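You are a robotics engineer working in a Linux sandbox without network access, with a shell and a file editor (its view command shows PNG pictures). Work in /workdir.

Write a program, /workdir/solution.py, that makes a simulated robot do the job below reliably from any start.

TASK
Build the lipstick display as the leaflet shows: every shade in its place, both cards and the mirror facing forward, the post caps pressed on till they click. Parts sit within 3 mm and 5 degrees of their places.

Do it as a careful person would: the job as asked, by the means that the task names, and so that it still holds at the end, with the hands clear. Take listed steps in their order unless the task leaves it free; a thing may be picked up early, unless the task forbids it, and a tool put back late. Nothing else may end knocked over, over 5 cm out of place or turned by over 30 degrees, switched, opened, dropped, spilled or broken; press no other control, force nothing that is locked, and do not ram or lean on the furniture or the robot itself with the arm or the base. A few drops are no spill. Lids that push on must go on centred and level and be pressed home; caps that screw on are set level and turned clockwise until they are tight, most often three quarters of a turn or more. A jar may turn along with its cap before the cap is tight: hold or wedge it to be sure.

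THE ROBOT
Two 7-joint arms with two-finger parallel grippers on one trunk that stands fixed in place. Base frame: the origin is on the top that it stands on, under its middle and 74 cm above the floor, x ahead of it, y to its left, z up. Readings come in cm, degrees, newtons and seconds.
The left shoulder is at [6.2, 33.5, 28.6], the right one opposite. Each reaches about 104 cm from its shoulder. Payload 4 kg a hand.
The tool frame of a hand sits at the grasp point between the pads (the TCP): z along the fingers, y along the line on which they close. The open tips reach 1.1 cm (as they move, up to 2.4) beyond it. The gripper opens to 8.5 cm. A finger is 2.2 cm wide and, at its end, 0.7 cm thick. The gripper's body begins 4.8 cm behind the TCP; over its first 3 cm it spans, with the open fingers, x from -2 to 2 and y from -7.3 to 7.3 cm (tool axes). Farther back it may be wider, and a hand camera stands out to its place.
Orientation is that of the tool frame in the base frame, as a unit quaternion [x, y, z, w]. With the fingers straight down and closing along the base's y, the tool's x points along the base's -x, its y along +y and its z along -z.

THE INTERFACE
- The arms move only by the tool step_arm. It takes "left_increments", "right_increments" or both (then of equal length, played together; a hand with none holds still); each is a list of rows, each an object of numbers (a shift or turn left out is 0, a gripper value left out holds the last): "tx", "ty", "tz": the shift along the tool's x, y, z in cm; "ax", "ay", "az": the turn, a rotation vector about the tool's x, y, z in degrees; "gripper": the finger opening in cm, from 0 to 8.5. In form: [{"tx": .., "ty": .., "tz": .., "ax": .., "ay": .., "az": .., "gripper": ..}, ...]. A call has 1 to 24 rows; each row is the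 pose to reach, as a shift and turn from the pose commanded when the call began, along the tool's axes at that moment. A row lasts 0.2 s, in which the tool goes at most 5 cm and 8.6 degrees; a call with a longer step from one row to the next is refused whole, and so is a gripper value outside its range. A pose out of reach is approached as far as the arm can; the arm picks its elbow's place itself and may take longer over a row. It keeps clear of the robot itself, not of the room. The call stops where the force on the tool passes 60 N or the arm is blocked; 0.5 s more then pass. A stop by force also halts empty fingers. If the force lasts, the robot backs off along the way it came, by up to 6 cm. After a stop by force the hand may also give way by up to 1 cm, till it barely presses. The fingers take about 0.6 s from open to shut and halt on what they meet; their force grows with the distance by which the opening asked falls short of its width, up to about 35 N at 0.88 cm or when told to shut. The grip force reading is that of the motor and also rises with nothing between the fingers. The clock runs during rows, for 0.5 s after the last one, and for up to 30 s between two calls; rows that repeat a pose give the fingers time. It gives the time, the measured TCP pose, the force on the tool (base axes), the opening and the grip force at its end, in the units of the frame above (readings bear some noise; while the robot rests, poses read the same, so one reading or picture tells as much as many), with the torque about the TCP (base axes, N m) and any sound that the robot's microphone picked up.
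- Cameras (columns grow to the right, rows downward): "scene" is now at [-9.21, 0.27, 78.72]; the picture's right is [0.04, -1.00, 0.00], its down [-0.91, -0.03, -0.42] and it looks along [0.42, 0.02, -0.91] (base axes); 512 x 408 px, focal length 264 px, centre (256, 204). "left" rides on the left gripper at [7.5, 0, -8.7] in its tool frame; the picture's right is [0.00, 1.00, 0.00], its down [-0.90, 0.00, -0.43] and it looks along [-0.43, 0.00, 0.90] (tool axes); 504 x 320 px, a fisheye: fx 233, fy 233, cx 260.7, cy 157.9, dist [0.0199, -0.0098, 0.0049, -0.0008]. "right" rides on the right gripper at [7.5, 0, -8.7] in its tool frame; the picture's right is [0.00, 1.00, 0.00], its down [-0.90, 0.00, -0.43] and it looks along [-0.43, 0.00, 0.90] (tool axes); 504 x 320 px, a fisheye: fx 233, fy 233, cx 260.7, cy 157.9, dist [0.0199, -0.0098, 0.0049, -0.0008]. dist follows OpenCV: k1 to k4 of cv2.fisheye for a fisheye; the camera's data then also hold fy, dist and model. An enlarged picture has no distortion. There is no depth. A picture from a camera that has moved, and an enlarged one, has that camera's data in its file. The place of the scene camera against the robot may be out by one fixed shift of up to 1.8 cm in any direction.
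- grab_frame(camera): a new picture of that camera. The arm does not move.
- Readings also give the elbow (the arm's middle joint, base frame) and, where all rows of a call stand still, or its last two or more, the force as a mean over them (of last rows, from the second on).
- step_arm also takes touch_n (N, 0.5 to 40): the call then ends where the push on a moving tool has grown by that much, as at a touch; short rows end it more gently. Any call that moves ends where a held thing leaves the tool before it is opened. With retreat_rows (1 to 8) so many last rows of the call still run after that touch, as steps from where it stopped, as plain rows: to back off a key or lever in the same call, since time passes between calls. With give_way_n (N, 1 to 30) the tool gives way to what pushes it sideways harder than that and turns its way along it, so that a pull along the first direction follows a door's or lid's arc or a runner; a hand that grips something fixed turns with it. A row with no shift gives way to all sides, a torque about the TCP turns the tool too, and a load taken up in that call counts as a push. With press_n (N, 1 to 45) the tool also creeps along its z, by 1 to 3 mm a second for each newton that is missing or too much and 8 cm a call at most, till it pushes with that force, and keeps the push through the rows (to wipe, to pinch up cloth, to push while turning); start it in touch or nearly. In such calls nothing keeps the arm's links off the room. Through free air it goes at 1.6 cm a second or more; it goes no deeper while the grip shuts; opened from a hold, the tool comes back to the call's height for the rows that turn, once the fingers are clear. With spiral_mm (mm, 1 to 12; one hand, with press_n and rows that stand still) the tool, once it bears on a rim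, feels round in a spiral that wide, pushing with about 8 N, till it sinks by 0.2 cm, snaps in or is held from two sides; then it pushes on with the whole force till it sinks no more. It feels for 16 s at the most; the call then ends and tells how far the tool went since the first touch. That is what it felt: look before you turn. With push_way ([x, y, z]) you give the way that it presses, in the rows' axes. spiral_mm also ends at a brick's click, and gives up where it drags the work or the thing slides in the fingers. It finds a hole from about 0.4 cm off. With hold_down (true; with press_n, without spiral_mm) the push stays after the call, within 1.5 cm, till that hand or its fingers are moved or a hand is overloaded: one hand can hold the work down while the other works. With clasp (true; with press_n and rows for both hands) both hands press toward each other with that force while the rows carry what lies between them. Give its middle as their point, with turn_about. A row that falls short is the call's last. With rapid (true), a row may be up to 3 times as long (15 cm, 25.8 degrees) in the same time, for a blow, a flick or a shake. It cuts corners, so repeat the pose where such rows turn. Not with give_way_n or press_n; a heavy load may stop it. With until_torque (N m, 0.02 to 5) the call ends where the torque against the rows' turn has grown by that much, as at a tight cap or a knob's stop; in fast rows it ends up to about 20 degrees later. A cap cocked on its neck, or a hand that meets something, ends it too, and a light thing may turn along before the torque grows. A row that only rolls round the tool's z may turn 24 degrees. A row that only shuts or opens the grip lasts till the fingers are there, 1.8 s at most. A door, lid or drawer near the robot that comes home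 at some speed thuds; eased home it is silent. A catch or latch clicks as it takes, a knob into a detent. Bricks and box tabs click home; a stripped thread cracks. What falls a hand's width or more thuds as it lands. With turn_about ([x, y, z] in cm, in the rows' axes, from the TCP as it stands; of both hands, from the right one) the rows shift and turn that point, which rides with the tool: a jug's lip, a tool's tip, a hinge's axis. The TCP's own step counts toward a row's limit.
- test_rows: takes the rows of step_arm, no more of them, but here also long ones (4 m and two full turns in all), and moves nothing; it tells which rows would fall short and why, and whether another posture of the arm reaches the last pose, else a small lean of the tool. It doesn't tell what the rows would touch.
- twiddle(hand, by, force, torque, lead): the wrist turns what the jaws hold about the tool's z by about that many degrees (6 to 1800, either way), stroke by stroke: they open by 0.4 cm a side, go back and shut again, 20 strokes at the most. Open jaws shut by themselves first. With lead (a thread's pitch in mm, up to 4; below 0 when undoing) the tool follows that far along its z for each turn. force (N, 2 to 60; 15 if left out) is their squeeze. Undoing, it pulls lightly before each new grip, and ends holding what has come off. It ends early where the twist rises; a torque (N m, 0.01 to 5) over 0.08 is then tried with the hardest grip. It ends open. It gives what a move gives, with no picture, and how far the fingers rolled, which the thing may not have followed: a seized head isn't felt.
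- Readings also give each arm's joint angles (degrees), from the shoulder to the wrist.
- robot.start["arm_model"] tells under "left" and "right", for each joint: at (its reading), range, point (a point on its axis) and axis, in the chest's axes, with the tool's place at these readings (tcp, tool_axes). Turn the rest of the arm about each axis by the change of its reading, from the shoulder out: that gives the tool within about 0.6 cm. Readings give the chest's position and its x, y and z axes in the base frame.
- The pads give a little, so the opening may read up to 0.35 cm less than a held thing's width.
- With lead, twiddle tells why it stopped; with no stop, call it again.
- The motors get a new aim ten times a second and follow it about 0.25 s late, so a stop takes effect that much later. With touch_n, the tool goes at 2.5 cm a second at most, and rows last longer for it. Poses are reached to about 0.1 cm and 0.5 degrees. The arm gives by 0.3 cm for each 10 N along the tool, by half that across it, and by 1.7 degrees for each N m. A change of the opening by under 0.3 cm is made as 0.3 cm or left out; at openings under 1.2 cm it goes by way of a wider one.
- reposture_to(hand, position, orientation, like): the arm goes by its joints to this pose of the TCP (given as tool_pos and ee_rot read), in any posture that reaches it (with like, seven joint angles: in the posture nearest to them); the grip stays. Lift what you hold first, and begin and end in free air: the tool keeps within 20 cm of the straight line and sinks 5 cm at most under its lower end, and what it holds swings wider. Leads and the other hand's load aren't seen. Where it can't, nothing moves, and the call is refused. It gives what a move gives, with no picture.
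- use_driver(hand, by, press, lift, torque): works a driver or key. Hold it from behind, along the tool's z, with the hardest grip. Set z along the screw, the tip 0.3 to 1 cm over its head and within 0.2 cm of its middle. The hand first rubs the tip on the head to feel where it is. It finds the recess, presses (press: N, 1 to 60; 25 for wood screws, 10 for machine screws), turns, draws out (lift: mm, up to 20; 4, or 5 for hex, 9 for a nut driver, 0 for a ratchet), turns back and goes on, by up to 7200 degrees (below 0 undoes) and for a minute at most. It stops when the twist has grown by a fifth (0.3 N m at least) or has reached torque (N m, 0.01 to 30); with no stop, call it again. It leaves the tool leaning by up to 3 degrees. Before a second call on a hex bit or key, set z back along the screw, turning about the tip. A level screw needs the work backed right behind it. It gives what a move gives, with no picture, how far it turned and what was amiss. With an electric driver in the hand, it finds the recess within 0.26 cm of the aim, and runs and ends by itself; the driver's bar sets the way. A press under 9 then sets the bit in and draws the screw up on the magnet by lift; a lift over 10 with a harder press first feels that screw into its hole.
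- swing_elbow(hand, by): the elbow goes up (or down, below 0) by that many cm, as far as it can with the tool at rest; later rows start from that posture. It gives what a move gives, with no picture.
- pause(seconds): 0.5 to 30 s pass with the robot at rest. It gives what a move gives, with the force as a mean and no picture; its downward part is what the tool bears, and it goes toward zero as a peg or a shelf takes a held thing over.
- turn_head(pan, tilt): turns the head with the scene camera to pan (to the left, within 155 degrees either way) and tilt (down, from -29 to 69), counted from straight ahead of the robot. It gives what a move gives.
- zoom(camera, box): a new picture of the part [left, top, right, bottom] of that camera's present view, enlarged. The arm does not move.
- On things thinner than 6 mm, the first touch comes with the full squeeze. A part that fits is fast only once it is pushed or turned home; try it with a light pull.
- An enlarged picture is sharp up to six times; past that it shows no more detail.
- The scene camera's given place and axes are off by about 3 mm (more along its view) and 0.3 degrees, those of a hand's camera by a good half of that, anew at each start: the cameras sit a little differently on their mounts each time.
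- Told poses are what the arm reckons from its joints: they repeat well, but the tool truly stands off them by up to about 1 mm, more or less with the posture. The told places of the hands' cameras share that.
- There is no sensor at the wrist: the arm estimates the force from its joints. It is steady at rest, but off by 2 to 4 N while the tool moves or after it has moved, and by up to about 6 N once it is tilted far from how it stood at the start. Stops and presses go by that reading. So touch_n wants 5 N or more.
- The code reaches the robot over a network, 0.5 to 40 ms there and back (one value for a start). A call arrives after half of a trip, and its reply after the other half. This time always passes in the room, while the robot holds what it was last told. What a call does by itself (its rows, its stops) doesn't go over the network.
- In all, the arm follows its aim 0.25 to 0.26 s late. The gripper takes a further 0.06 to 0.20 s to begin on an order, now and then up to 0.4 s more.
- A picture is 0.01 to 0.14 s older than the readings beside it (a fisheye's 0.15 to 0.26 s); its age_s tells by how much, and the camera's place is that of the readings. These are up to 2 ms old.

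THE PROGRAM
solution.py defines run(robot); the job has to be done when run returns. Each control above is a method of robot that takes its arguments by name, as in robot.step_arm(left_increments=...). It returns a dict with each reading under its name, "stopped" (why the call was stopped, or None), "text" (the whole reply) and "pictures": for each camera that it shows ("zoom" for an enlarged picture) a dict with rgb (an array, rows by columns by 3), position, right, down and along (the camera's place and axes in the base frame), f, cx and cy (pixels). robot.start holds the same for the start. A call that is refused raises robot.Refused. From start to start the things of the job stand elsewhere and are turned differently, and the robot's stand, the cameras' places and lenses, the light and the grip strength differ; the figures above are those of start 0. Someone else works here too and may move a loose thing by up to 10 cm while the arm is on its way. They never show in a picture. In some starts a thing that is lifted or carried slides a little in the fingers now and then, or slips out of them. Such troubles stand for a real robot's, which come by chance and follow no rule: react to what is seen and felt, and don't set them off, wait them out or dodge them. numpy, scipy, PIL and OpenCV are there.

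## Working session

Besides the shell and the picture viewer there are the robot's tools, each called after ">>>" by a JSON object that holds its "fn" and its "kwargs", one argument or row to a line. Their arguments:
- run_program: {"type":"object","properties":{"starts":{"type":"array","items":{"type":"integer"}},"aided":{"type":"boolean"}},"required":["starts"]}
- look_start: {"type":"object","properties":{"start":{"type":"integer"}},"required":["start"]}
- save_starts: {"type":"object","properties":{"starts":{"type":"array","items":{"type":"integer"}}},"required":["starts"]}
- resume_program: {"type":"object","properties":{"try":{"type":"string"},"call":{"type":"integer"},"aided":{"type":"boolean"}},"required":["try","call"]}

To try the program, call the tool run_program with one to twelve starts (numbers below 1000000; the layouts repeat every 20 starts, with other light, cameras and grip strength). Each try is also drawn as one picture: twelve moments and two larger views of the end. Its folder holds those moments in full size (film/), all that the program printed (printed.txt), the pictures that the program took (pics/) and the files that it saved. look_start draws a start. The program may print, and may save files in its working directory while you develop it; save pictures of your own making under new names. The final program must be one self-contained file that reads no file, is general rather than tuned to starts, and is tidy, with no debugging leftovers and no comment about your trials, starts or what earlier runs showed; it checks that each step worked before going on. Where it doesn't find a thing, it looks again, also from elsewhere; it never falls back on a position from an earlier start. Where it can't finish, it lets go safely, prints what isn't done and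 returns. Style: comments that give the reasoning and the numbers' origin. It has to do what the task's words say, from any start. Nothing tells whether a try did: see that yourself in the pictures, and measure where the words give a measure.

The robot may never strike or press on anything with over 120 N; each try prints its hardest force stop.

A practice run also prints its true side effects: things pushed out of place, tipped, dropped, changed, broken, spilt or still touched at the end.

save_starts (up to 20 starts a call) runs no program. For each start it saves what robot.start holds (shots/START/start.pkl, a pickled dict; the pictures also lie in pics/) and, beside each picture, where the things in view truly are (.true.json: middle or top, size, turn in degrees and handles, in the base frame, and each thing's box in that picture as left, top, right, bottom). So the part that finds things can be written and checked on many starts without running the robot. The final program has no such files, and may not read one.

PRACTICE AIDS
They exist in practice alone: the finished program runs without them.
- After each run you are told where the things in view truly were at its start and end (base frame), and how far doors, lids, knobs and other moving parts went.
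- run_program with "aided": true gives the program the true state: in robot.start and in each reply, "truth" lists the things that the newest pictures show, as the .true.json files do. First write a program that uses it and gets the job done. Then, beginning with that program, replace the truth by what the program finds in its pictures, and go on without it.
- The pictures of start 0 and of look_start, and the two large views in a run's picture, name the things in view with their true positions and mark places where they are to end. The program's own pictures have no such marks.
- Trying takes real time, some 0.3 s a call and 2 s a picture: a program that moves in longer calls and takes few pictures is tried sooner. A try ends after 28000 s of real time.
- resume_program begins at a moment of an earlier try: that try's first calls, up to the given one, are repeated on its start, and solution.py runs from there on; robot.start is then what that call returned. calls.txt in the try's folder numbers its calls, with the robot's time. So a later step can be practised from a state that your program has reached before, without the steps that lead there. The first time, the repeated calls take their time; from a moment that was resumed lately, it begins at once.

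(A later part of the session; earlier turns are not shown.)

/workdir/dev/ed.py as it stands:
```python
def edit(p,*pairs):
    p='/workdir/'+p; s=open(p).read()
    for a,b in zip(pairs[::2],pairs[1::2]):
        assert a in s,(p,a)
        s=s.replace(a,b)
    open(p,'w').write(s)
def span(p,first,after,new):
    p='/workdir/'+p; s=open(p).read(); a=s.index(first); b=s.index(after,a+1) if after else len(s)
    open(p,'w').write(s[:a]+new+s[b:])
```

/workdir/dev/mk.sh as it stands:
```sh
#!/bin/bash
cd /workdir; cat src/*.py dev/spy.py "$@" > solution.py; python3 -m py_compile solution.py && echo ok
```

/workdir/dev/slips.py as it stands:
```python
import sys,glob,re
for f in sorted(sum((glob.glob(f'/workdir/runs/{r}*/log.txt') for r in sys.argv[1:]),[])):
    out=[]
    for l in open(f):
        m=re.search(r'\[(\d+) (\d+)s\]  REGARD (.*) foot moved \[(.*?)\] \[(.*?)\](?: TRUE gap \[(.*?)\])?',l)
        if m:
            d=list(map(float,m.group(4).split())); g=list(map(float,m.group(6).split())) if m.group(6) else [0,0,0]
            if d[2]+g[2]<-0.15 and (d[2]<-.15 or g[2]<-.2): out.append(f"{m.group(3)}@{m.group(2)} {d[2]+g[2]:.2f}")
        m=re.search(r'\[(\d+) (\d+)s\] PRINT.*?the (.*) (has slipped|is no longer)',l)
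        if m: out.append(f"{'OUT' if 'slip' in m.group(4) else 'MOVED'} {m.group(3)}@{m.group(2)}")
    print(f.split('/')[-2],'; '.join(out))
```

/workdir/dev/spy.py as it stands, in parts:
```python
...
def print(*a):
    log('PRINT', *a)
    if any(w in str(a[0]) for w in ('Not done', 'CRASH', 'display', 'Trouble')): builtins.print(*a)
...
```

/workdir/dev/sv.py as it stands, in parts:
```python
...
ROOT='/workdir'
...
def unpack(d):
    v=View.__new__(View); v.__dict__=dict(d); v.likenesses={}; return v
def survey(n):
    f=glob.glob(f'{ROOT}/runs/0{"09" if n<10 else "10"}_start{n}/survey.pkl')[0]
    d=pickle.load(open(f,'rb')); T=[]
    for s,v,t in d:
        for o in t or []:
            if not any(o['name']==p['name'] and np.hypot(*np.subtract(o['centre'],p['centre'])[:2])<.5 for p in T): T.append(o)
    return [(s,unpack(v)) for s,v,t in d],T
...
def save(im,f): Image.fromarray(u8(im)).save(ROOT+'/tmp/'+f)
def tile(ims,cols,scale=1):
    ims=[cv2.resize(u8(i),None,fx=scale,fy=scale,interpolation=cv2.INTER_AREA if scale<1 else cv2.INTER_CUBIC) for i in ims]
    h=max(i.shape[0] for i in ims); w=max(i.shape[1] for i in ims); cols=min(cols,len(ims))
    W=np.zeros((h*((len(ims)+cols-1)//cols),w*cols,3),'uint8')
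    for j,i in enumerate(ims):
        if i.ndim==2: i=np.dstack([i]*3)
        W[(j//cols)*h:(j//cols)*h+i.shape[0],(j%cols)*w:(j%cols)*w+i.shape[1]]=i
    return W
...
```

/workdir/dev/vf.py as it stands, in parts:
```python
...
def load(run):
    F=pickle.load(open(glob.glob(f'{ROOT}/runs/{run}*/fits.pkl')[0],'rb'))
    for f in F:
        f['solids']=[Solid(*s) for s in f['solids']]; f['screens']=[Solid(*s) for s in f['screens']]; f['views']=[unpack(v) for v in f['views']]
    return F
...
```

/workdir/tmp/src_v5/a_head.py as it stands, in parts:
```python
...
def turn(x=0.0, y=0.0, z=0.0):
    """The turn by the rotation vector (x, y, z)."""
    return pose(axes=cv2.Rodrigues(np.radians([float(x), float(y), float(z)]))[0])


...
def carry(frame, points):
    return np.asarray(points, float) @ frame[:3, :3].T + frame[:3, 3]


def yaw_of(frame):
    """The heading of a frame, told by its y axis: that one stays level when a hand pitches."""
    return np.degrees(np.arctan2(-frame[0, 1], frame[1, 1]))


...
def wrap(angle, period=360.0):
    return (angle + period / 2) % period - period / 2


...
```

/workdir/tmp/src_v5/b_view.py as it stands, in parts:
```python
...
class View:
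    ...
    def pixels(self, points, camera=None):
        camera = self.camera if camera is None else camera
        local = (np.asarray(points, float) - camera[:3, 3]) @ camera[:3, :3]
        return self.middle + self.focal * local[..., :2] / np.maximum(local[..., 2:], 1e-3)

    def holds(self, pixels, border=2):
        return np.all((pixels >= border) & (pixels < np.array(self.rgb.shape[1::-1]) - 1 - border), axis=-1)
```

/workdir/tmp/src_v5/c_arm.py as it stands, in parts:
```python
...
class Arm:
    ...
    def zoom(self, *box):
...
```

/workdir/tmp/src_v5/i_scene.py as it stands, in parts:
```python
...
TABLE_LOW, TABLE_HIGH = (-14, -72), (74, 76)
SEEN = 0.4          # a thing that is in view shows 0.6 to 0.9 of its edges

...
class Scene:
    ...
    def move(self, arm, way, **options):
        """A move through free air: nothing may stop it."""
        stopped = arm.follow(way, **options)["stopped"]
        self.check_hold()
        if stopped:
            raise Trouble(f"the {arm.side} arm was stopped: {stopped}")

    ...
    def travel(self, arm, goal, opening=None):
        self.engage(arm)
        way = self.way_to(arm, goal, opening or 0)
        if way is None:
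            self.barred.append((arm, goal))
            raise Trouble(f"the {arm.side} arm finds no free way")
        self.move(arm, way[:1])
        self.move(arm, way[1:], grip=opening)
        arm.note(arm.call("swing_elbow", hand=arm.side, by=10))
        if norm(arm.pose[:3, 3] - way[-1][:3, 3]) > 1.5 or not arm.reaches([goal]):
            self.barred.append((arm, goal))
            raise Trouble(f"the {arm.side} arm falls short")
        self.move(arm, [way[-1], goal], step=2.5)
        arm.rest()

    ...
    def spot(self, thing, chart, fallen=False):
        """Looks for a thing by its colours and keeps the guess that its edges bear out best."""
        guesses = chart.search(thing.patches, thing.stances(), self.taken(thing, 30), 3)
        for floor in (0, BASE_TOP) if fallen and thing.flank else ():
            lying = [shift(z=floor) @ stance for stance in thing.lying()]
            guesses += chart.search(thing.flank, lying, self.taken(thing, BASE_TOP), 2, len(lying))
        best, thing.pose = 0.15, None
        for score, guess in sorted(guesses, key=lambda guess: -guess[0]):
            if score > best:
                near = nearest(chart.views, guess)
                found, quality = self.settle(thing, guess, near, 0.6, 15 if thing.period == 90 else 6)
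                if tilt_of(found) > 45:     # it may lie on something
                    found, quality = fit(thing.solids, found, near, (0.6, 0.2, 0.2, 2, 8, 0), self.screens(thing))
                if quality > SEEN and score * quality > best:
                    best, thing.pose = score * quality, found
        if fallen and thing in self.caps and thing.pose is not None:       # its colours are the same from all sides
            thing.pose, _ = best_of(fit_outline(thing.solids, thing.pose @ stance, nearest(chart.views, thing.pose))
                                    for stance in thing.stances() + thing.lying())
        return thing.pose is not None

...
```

```bash
cd /workdir/dev; python3 - <<'E'
from ed import *
edit('src/i_scene.py',
"        self.move(arm, way[1:], grip=opening)\n", "        self.move(arm, way[1:], step=CARRY_STEP if self.hold else 4.0, grip=opening)\n",
"SEEN = 0.4 ", "CARRY_STEP = 1.0    # 5 cm/s: a post that is dropped at over 12 cm/s has the energy to topple\nSEEN = 0.4 ",
"""        if fallen and thing in self.caps""", """        if thing.pose is not None and thing.period and not thing.fallen:      # its face is the side nearest the robot
            yaw = yaw_of(thing.pose)
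            thing.pose = thing.pose @ turn(z=wrap(yaw, thing.period) - yaw)
        if fallen and thing in self.caps""")
E
cd ..; dev/mk.sh; python3 -c "
from PIL import Image; import glob,collections
print(collections.Counter(Image.open(f).size for f in sorted(glob.glob('runs/021_start28/pics/*zoom.png'))[:45]).most_common(5))"; rm -rf runs/021_start{23,25,29,32,34}
```

```text
ok
[((504, 504), 45)]
```

>>> {"fn": "run_program", "kwargs": {
  "starts": [26,28,0,4],
  "aided": true
}}

```text
start 26: the program ran to its end; ended at 1360 s after 1156 calls; force stops 0; side effects: none; picture: runs/022_start26/film.png
truly, at the start (base frame, cm): grooved post middle [37.0, 40.0, 8.9], turned -90.0 degrees; grooved post middle [37.0, 34.0, 8.9], turned -90.0 degrees; header card middle [41.3, 31.5, 4.0], turned -90.0 degrees; shade strip middle [32.7, 31.5, 2.4], turned -90.0 degrees; round mirror middle [37.0, 24.5, 6.6], turned -90.0 degrees; gloss riser middle [16.9, 49.0, 2.2], turned -5.0 degrees; wand pot middle [10.1, 6.7, 3.4], turned 119.0 degrees; red tester lipstick middle [40.4, -7.8, 3.6], turned 140.0 degrees; orange tester lipstick middle [14.8, -4.2, 3.6], turned 10.0 degrees; pink tester lipstick middle [16.5, -32.5, 3.6], turned 102.0 degrees; purple tester lipstick middle [30.2, -44.8, 3.6], turned -60.0 degrees; beige tester lipstick middle [22.5, -44.8, 3.6], turned -169.0 degrees; brown tester lipstick middle [14.8, -15.1, 3.6], turned 57.0 degrees; pink tester gloss middle [27.3, -32.3, 3.9], turned -75.0 degrees; orange tester gloss middle [39.6, -36.8, 3.9], turned -104.0 degrees; red tester gloss middle [32.8, -26.1, 3.9], turned -122.0 degrees
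truly, at the end (base frame, cm): grooved post middle [34.2, 10.5, 9.2], turned -90.0 degrees; grooved post middle [34.2, -12.5, 9.2], turned 90.0 degrees; header card middle [34.3, -0.9, 13.1], turned -90.0 degrees; shade strip middle [20.7, -1.1, 2.7], turned -90.0 degrees; round mirror middle [28.0, -13.9, 6.9], turned -90.0 degrees; gloss riser middle [29.0, -1.0, 3.0], turned -90.0 degrees; wand pot middle [27.9, 11.8, 4.2], turned -32.0 degrees; red tester lipstick middle [23.8, 7.9, 4.4], turned 110.0 degrees; orange tester lipstick middle [23.9, 4.4, 4.4], turned -5.0 degrees; pink tester lipstick middle [23.8, 0.8, 4.4], turned -33.0 degrees; purple tester lipstick middle [23.8, -2.8, 4.4], turned 90.0 degrees; beige tester lipstick middle [23.8, -6.4, 4.4], turned -24.0 degrees; brown tester lipstick middle [23.8, -10.0, 4.4], turned 117.0 degrees; pink tester gloss middle [29.0, 5.0, 7.3], turned -90.0 degrees; orange tester gloss middle [29.0, 1.1, 7.3], turned -90.0 degrees; red tester gloss middle [29.0, -3.0, 7.3], turned -90.0 degrees
The display is built.

start 28: the program ran to its end; ended at 1328 s after 1154 calls; force stops 0; side effects: none; picture: runs/022_start28/film.png
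truly, at the start (base frame, cm): grooved post middle [42.0, 40.0, 8.9], turned -90.0 degrees; grooved post middle [42.0, 34.0, 8.9], turned -90.0 degrees; header card middle [46.3, 31.5, 4.0], turned -90.0 degrees; shade strip middle [37.7, 31.5, 2.4], turned -90.0 degrees; round mirror middle [42.0, 24.5, 6.6], turned -90.0 degrees; gloss riser middle [57.3, 22.7, 2.2], turned 114.0 degrees; wand pot middle [58.2, 40.1, 3.4], turned 5.0 degrees; red tester lipstick middle [15.8, -36.1, 3.6], turned -93.0 degrees; orange tester lipstick middle [53.7, -10.3, 3.6], turned 170.0 degrees; pink tester lipstick middle [17.5, -11.8, 3.6], turned -37.0 degrees; purple tester lipstick middle [34.1, -47.3, 3.6], turned 110.0 degrees; brown tester lipstick middle [53.3, 0.0, 3.6], turned 62.0 degrees; pink tester gloss middle [31.3, -25.5, 3.9], turned -109.0 degrees; orange tester gloss middle [28.4, -33.8, 3.9], turned -76.0 degrees; red tester gloss middle [35.2, -22.5, 3.9], turned -85.0 degrees; purple tester gloss middle [33.2, -34.0, 3.9], turned -111.0 degrees
truly, at the end (base frame, cm): grooved post middle [39.2, 10.5, 9.2], turned -90.0 degrees; grooved post middle [39.2, -12.5, 9.2], turned 90.0 degrees; header card middle [39.1, -1.0, 13.1], turned -90.0 degrees; shade strip middle [25.7, -1.1, 2.7], turned -90.0 degrees; round mirror middle [33.0, -13.8, 6.9], turned -90.0 degrees; gloss riser middle [33.9, -1.0, 3.0], turned 90.0 degrees; wand pot middle [33.1, 11.8, 4.2], turned -70.0 degrees; red tester lipstick middle [28.9, 8.0, 4.4], turned -18.0 degrees; orange tester lipstick middle [28.8, 4.4, 4.4], turned -115.0 degrees; pink tester lipstick middle [28.8, 0.8, 4.4], turned -127.0 degrees; purple tester lipstick middle [28.8, -2.7, 4.4], turned -99.0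 degrees; beige tester lipstick middle [28.8, -6.3, 4.4], turned -157.0 degrees; brown tester lipstick middle [28.8, -9.9, 4.4], turned 178.0 degrees; pink tester gloss middle [33.9, 4.9, 7.3], turned -90.0 degrees; orange tester gloss middle [34.0, 1.0, 7.3], turned -90.0 degrees; red tester gloss middle [34.0, -3.0, 7.3], turned -90.0 degrees
Trouble: the gloss riser has slipped out of the fingers.
The display is built.

start 0: the program ran to its end; ended at 1280 s after 1112 calls; force stops 0; side effects: none; picture: runs/022_start0/film.png
truly, at the start (base frame, cm): grooved post middle [42.0, 40.0, 8.9], turned -90.0 degrees; grooved post middle [42.0, 34.0, 8.9], turned -90.0 degrees; header card middle [46.3, 31.5, 4.0], turned -90.0 degrees; shade strip middle [37.7, 31.5, 2.4], turned -90.0 degrees; round mirror middle [42.0, 24.5, 6.6], turned -90.0 degrees; gloss riser middle [26.3, 33.0, 2.2], turned -62.0 degrees; wand pot middle [20.1, 47.5, 3.4], turned -1.0 degrees; red tester lipstick middle [8.1, -17.9, 3.6], turned -90.0 degrees; orange tester lipstick middle [23.0, -48.4, 3.6], turned -11.0 degrees; pink tester lipstick middle [7.7, -13.1, 3.6], turned 119.0 degrees; purple tester lipstick middle [27.7, -35.3, 3.6], turned 53.0 degrees; beige tester lipstick middle [20.1, -11.9, 3.6], turned -122.0 degrees; brown tester lipstick middle [22.9, -41.2, 3.6], turned -136.0 degrees; pink tester gloss middle [36.9, -38.8, 3.9], turned -94.0 degrees; orange tester gloss middle [41.7, -37.3, 3.9], turned -79.0 degrees; red tester gloss middle [36.6, -23.8, 3.9], turned -63.0 degrees
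truly, at the end (base frame, cm): grooved post middle [39.2, 10.5, 9.2], turned -90.0 degrees; grooved post middle [39.2, -12.5, 9.2], turned 90.0 degrees; header card middle [39.3, -1.1, 13.1], turned -90.0 degrees; shade strip middle [25.7, -1.0, 2.7], turned -90.0 degrees; round mirror middle [33.0, -13.8, 6.9], turned -90.0 degrees; gloss riser middle [33.9, -1.1, 3.0], turned -90.0 degrees; wand pot middle [32.9, 11.9, 4.2], turned 74.0 degrees; red tester lipstick middle [28.8, 8.0, 4.4], turned 180.0 degrees; orange tester lipstick middle [28.8, 4.4, 4.4], turned -11.0 degrees; pink tester lipstick middle [28.8, 0.8, 4.4], turned 73.0 degrees; purple tester lipstick middle [28.8, -2.7, 4.4], turned 174.0 degrees; beige tester lipstick middle [28.8, -6.4, 4.4], turned -62.0 degrees; brown tester lipstick middle [28.9, -10.0, 4.4], turned 14.0 degrees; pink tester gloss middle [34.0, 5.0, 7.3], turned -90.0 degrees; orange tester gloss middle [34.0, 0.9, 7.3], turned -90.0 degrees; red tester gloss middle [34.0, -3.0, 7.3], turned -90.0 degrees
The display is built.

start 4: the program ran to its end; ended at 1797 s after 1395 calls; force stops 0; side effects: lb stick beige on the floor; picture: runs/022_start4/film.png
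truly, at the start (base frame, cm): grooved post middle [32.0, 35.0, 8.9], turned -90.0 degrees; grooved post middle [32.0, 29.0, 8.9], turned -90.0 degrees; header card middle [36.3, 26.5, 4.0], turned -90.0 degrees; shade strip middle [27.7, 26.5, 2.4], turned -90.0 degrees; round mirror middle [32.0, 19.5, 6.6], turned -90.0 degrees; gloss riser middle [46.7, 13.2, 2.2], turned -72.0 degrees; wand pot middle [8.2, 20.6, 3.4], turned -81.0 degrees; red tester lipstick middle [23.4, -36.1, 3.6], turned -171.0 degrees; orange tester lipstick middle [23.0, -31.7, 3.6], turned -81.0 degrees; pink tester lipstick middle [11.0, -26.0, 3.6], turned 108.0 degrees; purple tester lipstick middle [26.2, -40.5, 3.6], turned 18.0 degrees; beige tester lipstick middle [-3.5, -28.3, 3.6], turned 69.0 degrees; brown tester lipstick middle [21.6, -56.5, 3.6], turned 26.0 degrees; pink tester gloss middle [18.0, -36.8, 3.9], turned -76.0 degrees; orange tester gloss middle [28.8, -48.3, 3.9], turned -121.0 degrees; red tester gloss middle [27.9, -27.7, 3.9], turned -115.0 degrees
truly, at the end (base frame, cm): grooved post middle [29.2, 5.5, 9.2], turned -90.0 degrees; grooved post middle [29.2, -17.5, 9.2], turned 90.0 degrees; header card middle [29.2, -6.0, 13.1], turned -90.0 degrees; shade strip middle [15.7, -6.0, 2.7], turned -90.0 degrees; round mirror middle [23.0, -18.8, 6.9], turned -90.0 degrees; gloss riser middle [24.0, -6.0, 3.0], turned -90.0 degrees; wand pot middle [23.0, 6.9, 4.2], turned 158.0 degrees; red tester lipstick middle [18.9, 3.0, 4.4], turned -36.0 degrees; orange tester lipstick middle [18.7, -0.6, 4.4], turned 39.0 degrees; pink tester lipstick middle [18.8, -4.2, 4.4], turned -72.0 degrees; purple tester lipstick middle [18.8, -7.8, 4.4], turned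 154.0 degrees; beige tester lipstick middle [-33.3, -56.4, -73.0], turned -14.0 degrees; brown tester lipstick middle [18.8, -15.0, 4.4], turned -139.0 degrees; pink tester gloss middle [24.1, 0.1, 7.3], turned -90.0 degrees; orange tester gloss middle [24.0, -3.9, 7.3], turned -90.0 degrees; red tester gloss middle [24.0, -8.0, 7.3], turned -90.0 degrees
Trouble: the left arm falls short.
Trouble: the right arm falls short.
Trouble: the beige lipstick does not stand where it was let go.
Trouble: the right arm falls short.
Trouble: the right arm falls short.
Trouble: the right arm falls short.
Trouble: the right arm falls short.
Trouble: the right arm falls short.
Not done: beige lipstick.
```

```bash
cd /workdir; grep -n "beige" runs/022_start4/log.txt | head -3 | cut -c1-200; n=$(grep -n "PLAN beige" runs/022_start4/log.txt | head -1 | cut -d: -f1); tail -n +$n runs/022_start4/log.txt | grep -vE "fit#|REGARD|foot at" | sed 's/^\[\([0-9]*\) [0-9]*s\]/\1/' | uniq -f1 | head -60 | cut -c1-260; python3 dev/slips.py 021 022; grep -B1 -A0 slipped runs/022_start28/log.txt | cut -c1-200; grep FIND runs/022_start28/log.txt
```

```text
13:[250 246s]  fit#10 spot beige lipstick d [-0.19 -0.13  0.  ] [0. 0. 0.] q 0.71 TRUE gap [ 0.09  0.03 -0.05] tilt 0 yaw 69.0
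407:[1121 1412s] PLAN beige lipstick [ -3.59 -28.33   0.  ] yaw -0.0 tilt 0.0 -> left pick yaw 15 put yaw 60 lean 20 cost 4.5
409:[1129 1427s] PLAN beige lipstick [ -3.59 -28.33   0.  ] yaw -0.0 tilt 0.0 -> left pick yaw -15 put yaw 60 lean 20 cost 4.6
1121 PLAN beige lipstick [ -3.59 -28.33   0.  ] yaw -0.0 tilt 0.0 -> left pick yaw 15 put yaw 60 lean 20 cost 4.5
1129  test left hand would fall short: row 10, 11 (row 10: the arm would meet the other arm; short by 11.7 cm and 14.0 degrees; another posture of the arm reaches the last pose)
1129 PLAN beige lipstick [ -3.59 -28.33   0.  ] yaw -0.0 tilt 0.0 -> left pick yaw -15 put yaw 60 lean 20 cost 4.6
1129 PLAN beige lipstick [ -3.59 -28.33   0.  ] yaw -0.0 tilt 0.0 -> left pick yaw -45 put yaw 60 lean 20 cost 4.7
1135  step l 7 {} pos [ 12.67 -26.43  40.21] F [1.5 0.1 2.9] w 4.08 0.0 | left hand out of reach, approached as far as the arm can: row 3 (row 3: the arm would meet the other arm; short by 0.9 cm and 1.0 degrees) 
1136 PRINT Trouble: the left arm falls short.
1137 PLAN brown lipstick [ 21.57 -56.53   0.  ] yaw -0.0 tilt 0.0 -> right pick yaw 120 put yaw -45 lean 20 cost 2.4
1156  step r 11 {'touch_n': 8} pos [ 21.84 -56.91   7.36] F [-1.  -0.1  2. ] w 4.03 0.0 |  
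1160  step r 1 {} pos [ 21.84 -57.03   7.28] F [-0.8 -2.5  1.7] w 2.09 21.5 |  
1179  step r 11 {'touch_n': 6} pos [ 18.4  -14.66   9.26] F [ 0.9 -2.6  2.1] w 2.09 21.6 |  
1180  step r 10 {'touch_n': 6} pos [ 18.37 -14.6    8.07] F [ 0.1 -1.4  2.3] w 2.09 21.5 | stopped in row 10 (right hand): TOUCH 
1186 PLAN beige lipstick [ -3.59 -28.33   0.  ] yaw -0.0 tilt 0.0 -> right pick yaw -60 put yaw -60 lean 30 cost 4.7
1186 PLAN beige lipstick [ -3.59 -28.33   0.  ] yaw -0.0 tilt 0.0 -> right pick yaw 0 put yaw -60 lean 30 cost 4.7
1187 PLAN beige lipstick [ -3.59 -28.33   0.  ] yaw -0.0 tilt 0.0 -> left pick yaw -75 put yaw 60 lean 20 cost 5.1
1187 PLAN beige lipstick [ -3.59 -28.33   0.  ] yaw -0.0 tilt 0.0 -> right pick yaw 0 put yaw -75 lean 30 cost 5.0
1188 PLAN beige lipstick [ -3.59 -28.33   0.  ] yaw -0.0 tilt 0.0 -> right pick yaw 45 put yaw -75 lean 40 cost 6.3
1189 PLAN beige lipstick [ -3.59 -28.33   0.  ] yaw -0.0 tilt 0.0 -> right pick yaw 45 put yaw -60 lean 40 cost 7.7
1190 PLAN beige lipstick [ -3.59 -28.33   0.  ] yaw -0.0 tilt 0.0 -> left pick yaw 15 put yaw -60 lean 10 cost 8.4
1198  test left hand would fall short: row 10, 11 (row 10: the arm would meet the other arm; short by 10.2 cm and 12.0 degrees; another posture of the arm reaches the last pose)
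1198 PLAN beige lipstick [ -3.59 -28.33   0.  ] yaw -0.0 tilt 0.0 -> left pick yaw -75 put yaw -60 lean 10 cost 9.1
1198 PLAN beige lipstick [ -3.59 -28.33   0.  ] yaw -0.0 tilt 0.0 -> right pick yaw -105 put yaw -75 lean 50 cost 9.1
1217  step r 10 {'touch_n': 8} pos [ -3.18 -27.14   7.64] F [ 1.2 -1.5  0.1] w 4.15 0.0 |  
1221  step r 1 {} pos [ -3.22 -27.23   7.65] F [ 1.5 -1.8  0.7] w 2.09 22.0 |  
1228  step r 24 {} pos [ -0.49 -56.16  28.02] F [-1.6  0.7  1.1] w 2.04 21.9 | right hand out of reach, approached as far as the arm can: row 12 (row 12: joint 1 at its end (1 is at the shoulder); short by 1.0 cm and 4.0 degrees) 
1229  step r 24 {} pos [ -0.45 -56.14  28.11] F [-2.2  0.2  0.7] w 2.04 21.8 | right hand out of reach, approached as far as the arm can: row 1 (row 1: joint 1 at its end (1 is at the shoulder); short by 0.9 cm and 4.0 degrees) 
1230  step r 24 {} pos [ -0.39 -55.77  28.14] F [-3.1 -1.3  0.1] w 2.04 21.8 | right hand out of reach, approached as far as the arm can: row 1 (row 1: joint 1 at its end (1 is at the shoulder); short by 0.7 cm and 3.0 degrees) 
1231  step r 17 {} pos [ -0.98 -55.04  28.15] F [-1.   0.5  2.8] w 2.04 22.2 | right hand out of reach, approached as far as the arm can: row 2 (row 2: joint 1 at its end (1 is at the shoulder); short by 1.0 cm and 5.0 degrees) 
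1232 PRINT Trouble: the right arm falls short.
1235  step r 24 {} pos [ -0.07 -55.09  33.12] F [-2.3 -1.3  3.1] w 2.04 22.5 | right hand out of reach, approached as far as the arm can: row 2 (row 2: joint 1 at its end (1 is at the shoulder); short by 0.9 cm and 2.0 degrees) 
1236  step r 24 {} pos [  0.4  -54.61  33.07] F [-1.8 -0.9  3.5] w 2.04 22.0 | right hand out of reach, approached as far as the arm can: row 2 (row 2: joint 1 at its end (1 is at the shoulder); short by 0.9 cm and 2.0 degrees) 
1242  step r 24 {'touch_n': 6} pos [-29.64 -46.83  22.48] F [-1.2 -0.1 -1.7] w 2.04 21.7 | right hand out of reach, approached as far as the arm can: row 2 (row 2: joint 1 at its end (1 is at the shoulder); short by 0.5 cm and 0.0 degrees) 
1243  step r 16 {'touch_n': 6} pos [-29.76 -46.68  22.16] F [-0.5 -1.2 -2.5] w 2.04 21.7 | right hand out of reach, approached as far as the arm can: row 2 (row 2: joint 1 at its end (1 is at the shoulder); short by 0.5 cm and 0.0 degrees) 
1244  step r 1 {} pos [-29.75 -46.68  22.16] F [-0.5 -1.4 -2.4] w 2.64 0.1 | heard: thud HEARD
1247 PRINT Trouble: the beige lipstick does not stand where it was let go.
1281  step r 24 {} pos [-18.62 -61.41  31.13] F [0.  2.  1.3] w 8.52 0.2 | right hand out of reach, approached as far as the arm can: row 14 (row 14: joint 1 at its end (1 is at the shoulder); short by 1.8 cm and 8.0 degrees) 
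1282  step r 4 {} pos [-17.81 -61.7   31.39] F [-2.1 -0.3  0.1] w 8.52 0.0 | right hand out of reach, approached as far as the arm can: row 1 (row 1: joint 1 at its end (1 is at the shoulder); short by 0.9 cm and 3.0 degrees) 
1283 FIND beige lipstick none [([-33.3, -56.4, -73.0], 90)]
1283 PRINT Trouble: the right arm falls short.
1317  step r 24 {} pos [-18.78 -61.57  31.24] F [-0.4 -0.8  3.4] w 8.52 0.1 | right hand out of reach, approached as far as the arm can: row 14 (row 14: joint 1 at its end (1 is at the shoulder); short by 1.8 cm and 8.0 degrees) 
1318  step r 4 {} pos [-18.02 -61.73  31.45] F [ 1.3 -1.4  2.6] w 8.52 0.1 | right hand out of reach, approached as far as the arm can: row 1 (row 1: joint 1 at its end (1 is at the shoulder); short by 1.0 cm and 4.0 degrees) 
1319 FIND beige lipstick none [([-33.3, -56.4, -73.0], 90)]
1319 PRINT Trouble: the right arm falls short.
1353  step r 24 {} pos [-18.72 -61.53  31.25] F [-1.8 -0.1  0.9] w 8.52 0.1 | right hand out of reach, approached as far as the arm can: row 14 (row 14: joint 1 at its end (1 is at the shoulder); short by 0.9 cm and 4.0 degrees) 
1354  step r 5 {} pos [-17.86 -61.81  31.53] F [-0.3 -1.5  3.4] w 8.52 0.0 | right hand out of reach, approached as far as the arm can: row 1 (row 1: joint 1 at its end (1 is at the shoulder); short by 0.8 cm and 3.0 degrees) 
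1355 FIND beige lipstick none [([-33.3, -56.4, -73.0], 90)]
1355 PRINT Trouble: the right arm falls short.
1389  step r 24 {} pos [-18.9  -61.3   31.14] F [ 0.7  0.4 -0.4] w 8.52 0.0 | right hand out of reach, approached as far as the arm can: row 13 (row 13: joint 1 at its end (1 is at the shoulder); short by 0.4 cm and 2.0 degrees) 
1390  step r 4 {} pos [-18.02 -61.47  31.4 ] F [-0.5 -1.3  0.8] w 8.52 0.0 | right hand out of reach, approached as far as the arm can: row 1 (row 1: joint 1 at its end (1 is at the shoulder); short by 0.8 cm and 3.0 degrees) 
1391 FIND beige lipstick none [([-33.3, -56.4, -73.0], 90)]
1391 PRINT Trouble: the right arm falls short.
1394  step r 15 {} pos [-17.86 -61.82  36.57] F [-0.8 -0.2  0.9] w 8.52 0.0 | right hand out of reach, approached as far as the arm can: row 1 (row 1: joint 1 at its end (1 is at the shoulder); short by 1.3 cm and 6.0 degrees) 
1395 PRINT Trouble: the right arm falls short.
1395 PRINT Not done: beige lipstick.
1395 cpu 164 MB 605
021_start21 
021_start26 OUT gloss riser@629; gloss riser@704 -0.47; OUT purple lipstick@1388
021_start28 OUT post@333
021_start30 
021_start31 post@332 -0.15
022_start0 
022_start26 post@354 -0.24; post cap@461 -0.47
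022_start28 OUT gloss riser@594
022_start4 post@364 -0.29; pink gloss@736 -0.25; mirror@1030 -0.40
[528 594s]  step l 5 {} pos [57.32 22.65  7.81] F [ 1.   0.4 -1.5] w 1.0 2.7 | stopped in row 5 (left hand): the held thing left the tool 
[528 594s] PRINT Trouble: the gloss riser has slipped out of the fingers.
[559 615s] FIND gloss riser [57.24 22.67  0.  ] yaw 24.3 tilt 0.0 TRUE gap [0.06 0.03 0.  ] tilt 0 yaw 114.0 [([57.3, 22.7, 2.2], 0)]
```

```bash
cd /workdir; python3 - <<'E'
import pickle,numpy as np
s=pickle.load(open('shots/0/start.pkl','rb'))
m=s['arm_model']['right']
for k,v in m.items(): print(k,np.round(np.array(v,float),2).tolist())
E
grep -n "PLAN beige" -A12 runs/017_start4/log.txt | grep -vE "fit#|REGARD" | cut -c1-200 | head; sed -n '1222,1228p' runs/022_start4/calls.txt | cut -c1-200; python3 - <<'E'
import pickle,numpy as np
for n in range(20):
    sm=pickle.load(open(f'/workdir/tmp/small{n}.pkl','rb'))
    print(n,[(k[:-1],v[:2,3].round().astype(int).tolist()) for k,v in sm.items() if v[0,3]<6 or min(np.hypot(v[0,3]-6.2,abs(v[1,3])-33.5),99)<12])
E
```

```text
at [-58.83, 22.51, 1.32, 82.17, -0.51, 75.35, -119.82]
range [[-175.0, 175.0], [-126.0, 126.0], [-175.0, 175.0], [2.0, 145.0], [-175.0, 175.0], [-117.0, 117.0], [-175.0, 175.0]]
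point [[6.0, -33.0, -12.83], [5.54, -33.28, 0.0], [9.16, -40.5, 19.44], [13.88, -47.07, 38.87], [24.46, -64.25, 33.58], [29.57, -73.13, 30.9], [29.58, -73.12, 14.15]]
axis [[0.0, 0.0, 1.0], [0.86, 0.52, 0.0], [-0.2, 0.33, -0.92], [0.87, 0.5, -0.01], [-0.48, 0.84, 0.25], [0.87, 0.5, -0.0], [0.0, -0.0, 1.0]]
slides [0.0, 0.0, 0.0, 0.0, 0.0, 0.0, 0.0]
tcp [29.58, -73.11, -0.05]
tool_axes [[-1.0, 0.0, 0.0], [0.0, 1.0, 0.0], [-0.0, 0.0, -1.0]]
424:[1156 1339s] PLAN beige lipstick [ -3.59 -28.34   0.  ] yaw -0.0 tilt 0.0 -> left pick yaw 15 put yaw 60 lean 20 cost 4.9
425-[1164 1353s]  test left hand would fall short: row 10, 11 (row 10: the arm would meet the other arm; short by 10.9 cm and 13.0 degrees; another posture of the arm reaches the last pose)
426:[1164 1353s] PLAN beige lipstick [ -3.59 -28.34   0.  ] yaw -0.0 tilt 0.0 -> left pick yaw -15 put yaw 60 lean 20 cost 4.9
427:[1164 1353s] PLAN beige lipstick [ -3.59 -28.34   0.  ] yaw -0.0 tilt 0.0 -> right pick yaw -60 put yaw -60 lean 30 cost 4.8
428:[1164 1353s] PLAN beige lipstick [ -3.59 -28.34   0.  ] yaw -0.0 tilt 0.0 -> right pick yaw 0 put yaw -60 lean 30 cost 4.8
429:[1164 1353s] PLAN beige lipstick [ -3.59 -28.34   0.  ] yaw -0.0 tilt 0.0 -> right pick yaw -45 put yaw -60 lean 30 cost 4.8
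430:[1164 1353s] PLAN beige lipstick [ -3.59 -28.34   0.  ] yaw -0.0 tilt 0.0 -> right pick yaw -15 put yaw -60 lean 30 cost 4.8
432-[1182 1407s]  step r 10 {'touch_n': 8} pos [ -4.16 -28.15   7.95] F [-1.5 -0.8  2.4] w 4.08 0.0 |  
434-[1186 1410s]  step r 1 {} pos [ -4.27 -28.11   7.88] F [-1.   0.2  3. ] w 2.09 21.8 |  
1222 1604.5 s pause
1223 1604.5 s zoom
1224 1606.1 s step_arm
1225 1608.8 s step_arm
1226 1614.1 s step_arm
1227 1619.4 s step_arm
1228 1622.5 s step_arm
0 []
1 []
2 [('red lipstick', [4, -12]), ('brown lipstick', [16, -32])]
3 []
4 [('pink lipstick', [11, -26]), ('beige lipstick', [-3, -28]), ('post cap', [3, 18])]
5 []
6 [('pink lipstick', [16, -33])]
7 [('post cap', [4, 43])]
8 [('red lipstick', [16, -36]), ('post cap', [9, 23])]
9 [('pink lipstick', [14, -27])]
10 []
11 []
12 [('post cap', [17, 37])]
13 [('gloss riser', [-3, 47])]
14 [('red lipstick', [17, -34])]
15 [('red lipstick', [13, -29]), ('purple lipstick', [-1, -38])]
16 [('red lipstick', [14, -26])]
17 []
18 []
19 []
```

```bash
cd /workdir; grep -h "out of reach" runs/017*/log.txt runs/021*/log.txt runs/022_start{0,26,28}/log.txt | cut -c1-260 | head; echo ---; grep -h " test " runs/017*/log.txt runs/021*/log.txt runs/022*/log.txt | sed 's/.*(row [0-9]*: //; s/; short.*//' | sort | uniq -c; echo; grep -E "test |out of reach|stopped in" runs/020_start8/log.txt | grep -v TOUCH | cut -c1-250 | head -8; tail -22 runs/020_start3/log.txt | grep -v "PLAN" | cut -c1-200 | tail -5; cat dev/ly7.py; python3 - <<'E'
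import pickle
for s in (2,5):
    D=pickle.load(open(f'/workdir/runs/019_start{s}/drop.pkl','rb'))
    for i,d in enumerate(D):
        if d['name'] in('post','mirror','gloss riser','wand pot'): print(s,i,d['name'],d['at'],len(d['views']),[(o['centre'],o.get('tilt'),o.get('yaw')) for o in d['truth'] if d['name'].split()[-1] in o['name']])
E
```

```text
---
      3 the arm would meet the other arm

[992 1067s]  step r 5 {} pos [ 35.16 -22.58  11.24] F [-1.5  0.2  0. ] w 0.0 32.2 | stopped in row 1 (right hand): the held thing left the tool 
[1056 1154s]  step l 13 {} pos [20.29  5.96 40.58] F [-0.8 -2.1 -0.2] w 0.0 34.4 | heard: thud, thud / stopped in row 5 (left hand): the held thing left the tool HEARD
[1417 1502s]  step r 8 {} pos [10.68 12.19 31.14] F [0.  0.2 2. ] w 1.88 42.3 | right hand out of reach, approached as far as the arm can: row 8 (row 8: the arm would meet the robot's body; short by 0.4 cm and 7.0 degrees) 
[1500 1613s]  step l 14 {} pos [  0.59 -18.63  25.79] F [-0.5  1.2 -0.1] w 1.88 42.8 | left hand out of reach, approached as far as the arm can: row 6 (row 6: the arm would meet the robot's body; short by 1.0 cm and 2.0 degrees) 
[1502 1614s]  step l 5 {} pos [  0.7  -18.61  26.11] F [ 0.   0.5 -0.4] w 1.88 42.7 | left hand out of reach, approached as far as the arm can: row 1 (row 1: the arm would meet the robot's body; short by 0.7 cm and 0.0 degrees) 
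[1503 1616s]  step l 4 {} pos [  0.69 -18.63  26.05] F [ 0.   0.5 -0.4] w 1.88 42.6 | left hand out of reach, approached as far as the arm can: row 1 (row 1: the arm would meet the robot's body; short by 3.7 cm and 0.0 degrees) 
[1504 1617s]  step l 24 {} pos [  0.68 -18.63  26.05] F [ 0.   0.5 -0.4] w 1.88 43.1 | left hand out of reach, approached as far as the arm can: row 1 (row 1: the arm would meet the robot's body; short by 3.8 cm and 1.0 degrees) 
[1505 1619s]  step l 11 {} pos [  0.5  -19.74   2.14] F [-1.1 -1.3  0.9] w 1.88 42.8 | left hand out of reach, approached as far as the arm can: row 8 (row 8: the arm would meet the robot's body; short by 0.9 cm and 0.0 degrees) / the left upper arm 
[664 830s] PRINT Trouble: the right arm finds no free way.
[665 831s]  step r 5 {} pos [ 30.28 -25.71  56.65] F [ 0.1 -1.6  1.3] w 8.48 0.1 | right hand out of reach, approached as far as the arm can: row 1 (row 1: joint 6 at its end (1 is at the shoulder); s
[665 831s] PRINT Trouble: the right arm finds no free way.
[665 831s] PRINT Not done: mirror, shade strip, pink gloss, orange gloss, red gloss, purple gloss, red lipstick, orange lipstick, pink lipstick, purple lipstick, beige lipstick, brown lipstick, wand p
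[665 831s] cpu 162 MB 591
from dry import *
G['fit']=fit
def shadow_fit(th,frame,views,cell=.05):
    middle=carry(frame,th.corners.mean(0)); total=0
    steps=np.arange(-56,57)*cell; ground=lattice(middle[0]+steps,middle[1]+steps,[frame[2,3]-1.2*(tilt_of(frame)>45)]).reshape(113,113,3)
    inner=ground[16:-16,16:-16]
    for v in views:
        # centre on where the middle is seen
        off=(middle-v.eye)*(ground[0,0,2]-middle[2])/(middle[2]-v.eye[2]); 
        cov=np.any([s.hides(inner.reshape(-1,3)+off*(1,1,0),v.eye) for s in placed(th.solids,frame)],0).reshape(81,81)
        dark=sample(likeness(v,'dark'),v.pixels(ground+off*(1,1,0))) if MODE else -sample(v.smooth,v.pixels(ground+off*(1,1,0))).sum(-1)
        total=total+cv2.matchTemplate(dark,cov.astype('float32'),cv2.TM_CCOEFF_NORMED)/len(views)
    i=np.unravel_index(total.argmax(),total.shape)
    return shift(*(np.array(i)-16)*cell)@frame,float(total.max())
def test(b,th,V):
  global MODE
  V=sorted([v for v in V if v.holds(v.pixels(th.pose[:3,3]),20)],key=lambda v:norm(v.eye-th.pose[:3,3]))[:3]
  for MODE in (0,1):
    o=[]
    for yaw in range(0,360,10):
        f,q=shadow_fit(th,shift(*th.pose[:2,3])@th.lying()[yaw//10],V); o.append((round(q,3),round(yaw_of(f))))
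    f,q=shadow_fit(th,th.pose,V); print(MODE,'up',round(q,3),(f-th.pose)[:2,3].round(2),'lying',sorted(o)[::-1][:4])
d=[d for d in pickle.load(open(f'{ROOT}/runs/019_start2/drop.pkl','rb')) if d['name']=='post cap'][-1]
b=Builder(FakeRobot(0))
for t,(n,P) in zip(b.things,d['things']): t.pose=P
th=b.caps[1]; V=[unpack(v) for v in d['views']]; p=np.r_[d['at'],0]
b.spot(th,Chart(V,p-18,p+18)); test(b,th,V)
for n in (0,3,11):
    b=setup(n); b.__class__=Builder; V=[v for s,v in survey(n)[0]]
    for th in b.caps: test(b,th,V)
2 11 post (25, 55) 6 [([4.2, 82.7, -73.0], 90, 7.0), ([37.0, 29.0, 8.9], 0, -90.0)]
2 12 mirror (25, 55) 6 [([37.6, 73.4, -71.8], 75, -85.0)]
2 13 gloss riser (25, 55) 6 [([-57.2, 99.0, -72.0], 90, 19.0)]
5 9 mirror (25, -26) 6 [([17.2, -29.7, 0.4], 90, -74.0)]
```

```bash
cd /workdir/dev; rm -f ../tmp/a.png; cat > v1.py <<'E'
from sv import *
D=pickle.load(open(f'{ROOT}/runs/019_start5/drop.pkl','rb'))[9]
ims=[]
for d in D['views']:
    v=unpack(d); p=v.pixels(np.array([17.2,-29.7,.4]))
    if v.holds(p,10): ims.append(cv2.getRectSubPix(v.rgb,(260,260),tuple(map(float,p))))
ims=ims[:2]
F=pickle.load(open(f'{ROOT}/runs/021_start28/fits.pkl','rb'))
for name,k in (('post',0),('post',1),('mirror',0),('mirror',1),('header card',0),('shade strip',0)):
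    f=[f for f in F if f['name']==name and f['who']=='take'][k]; ims.append(cv2.resize(f['views'][0]['rgb'],(260,260),interpolation=cv2.INTER_AREA))
V=[v for s,v in survey(0)[0]]
big=pickle.load(open(f'{ROOT}/tmp/big0.pkl','rb')); c=carry(big['rack'],(0,0,5))
W=[v for v in V if v.holds(v.pixels(c),30)]
for v in W[:4]: ims.append(cv2.getRectSubPix(v.rgb,(260,260),tuple(map(float,v.pixels(c)))))
save(tile(ims,4,1.15),'a.png')
E
python3 v1.py
```

```text
Traceback (most recent call last):
  File "/workdir/dev/v1.py", line 10, in <module>
    f=[f for f in F if f['name']==name and f['who']=='take'][k]; ims.append(cv2.resize(f['views'][0]['rgb'],(260,260),interpolation=cv2.INTER_AREA))
      ~~~~~~~~~~~~~~~~~~~~~~~~~~~~~~~~~~~~~~~~~~~~~~~~~~~~~~^^^
IndexError: list index out of range
```

View /workdir/tmp/a.png

```text
The path /workdir/tmp/a.png does not exist. Please provide a valid path.
```

```bash
cd /workdir/dev; sed -i 's#021_start28/fits#022_start28/fits#' v1.py; python3 v1.py
```

```text
(no output)
```

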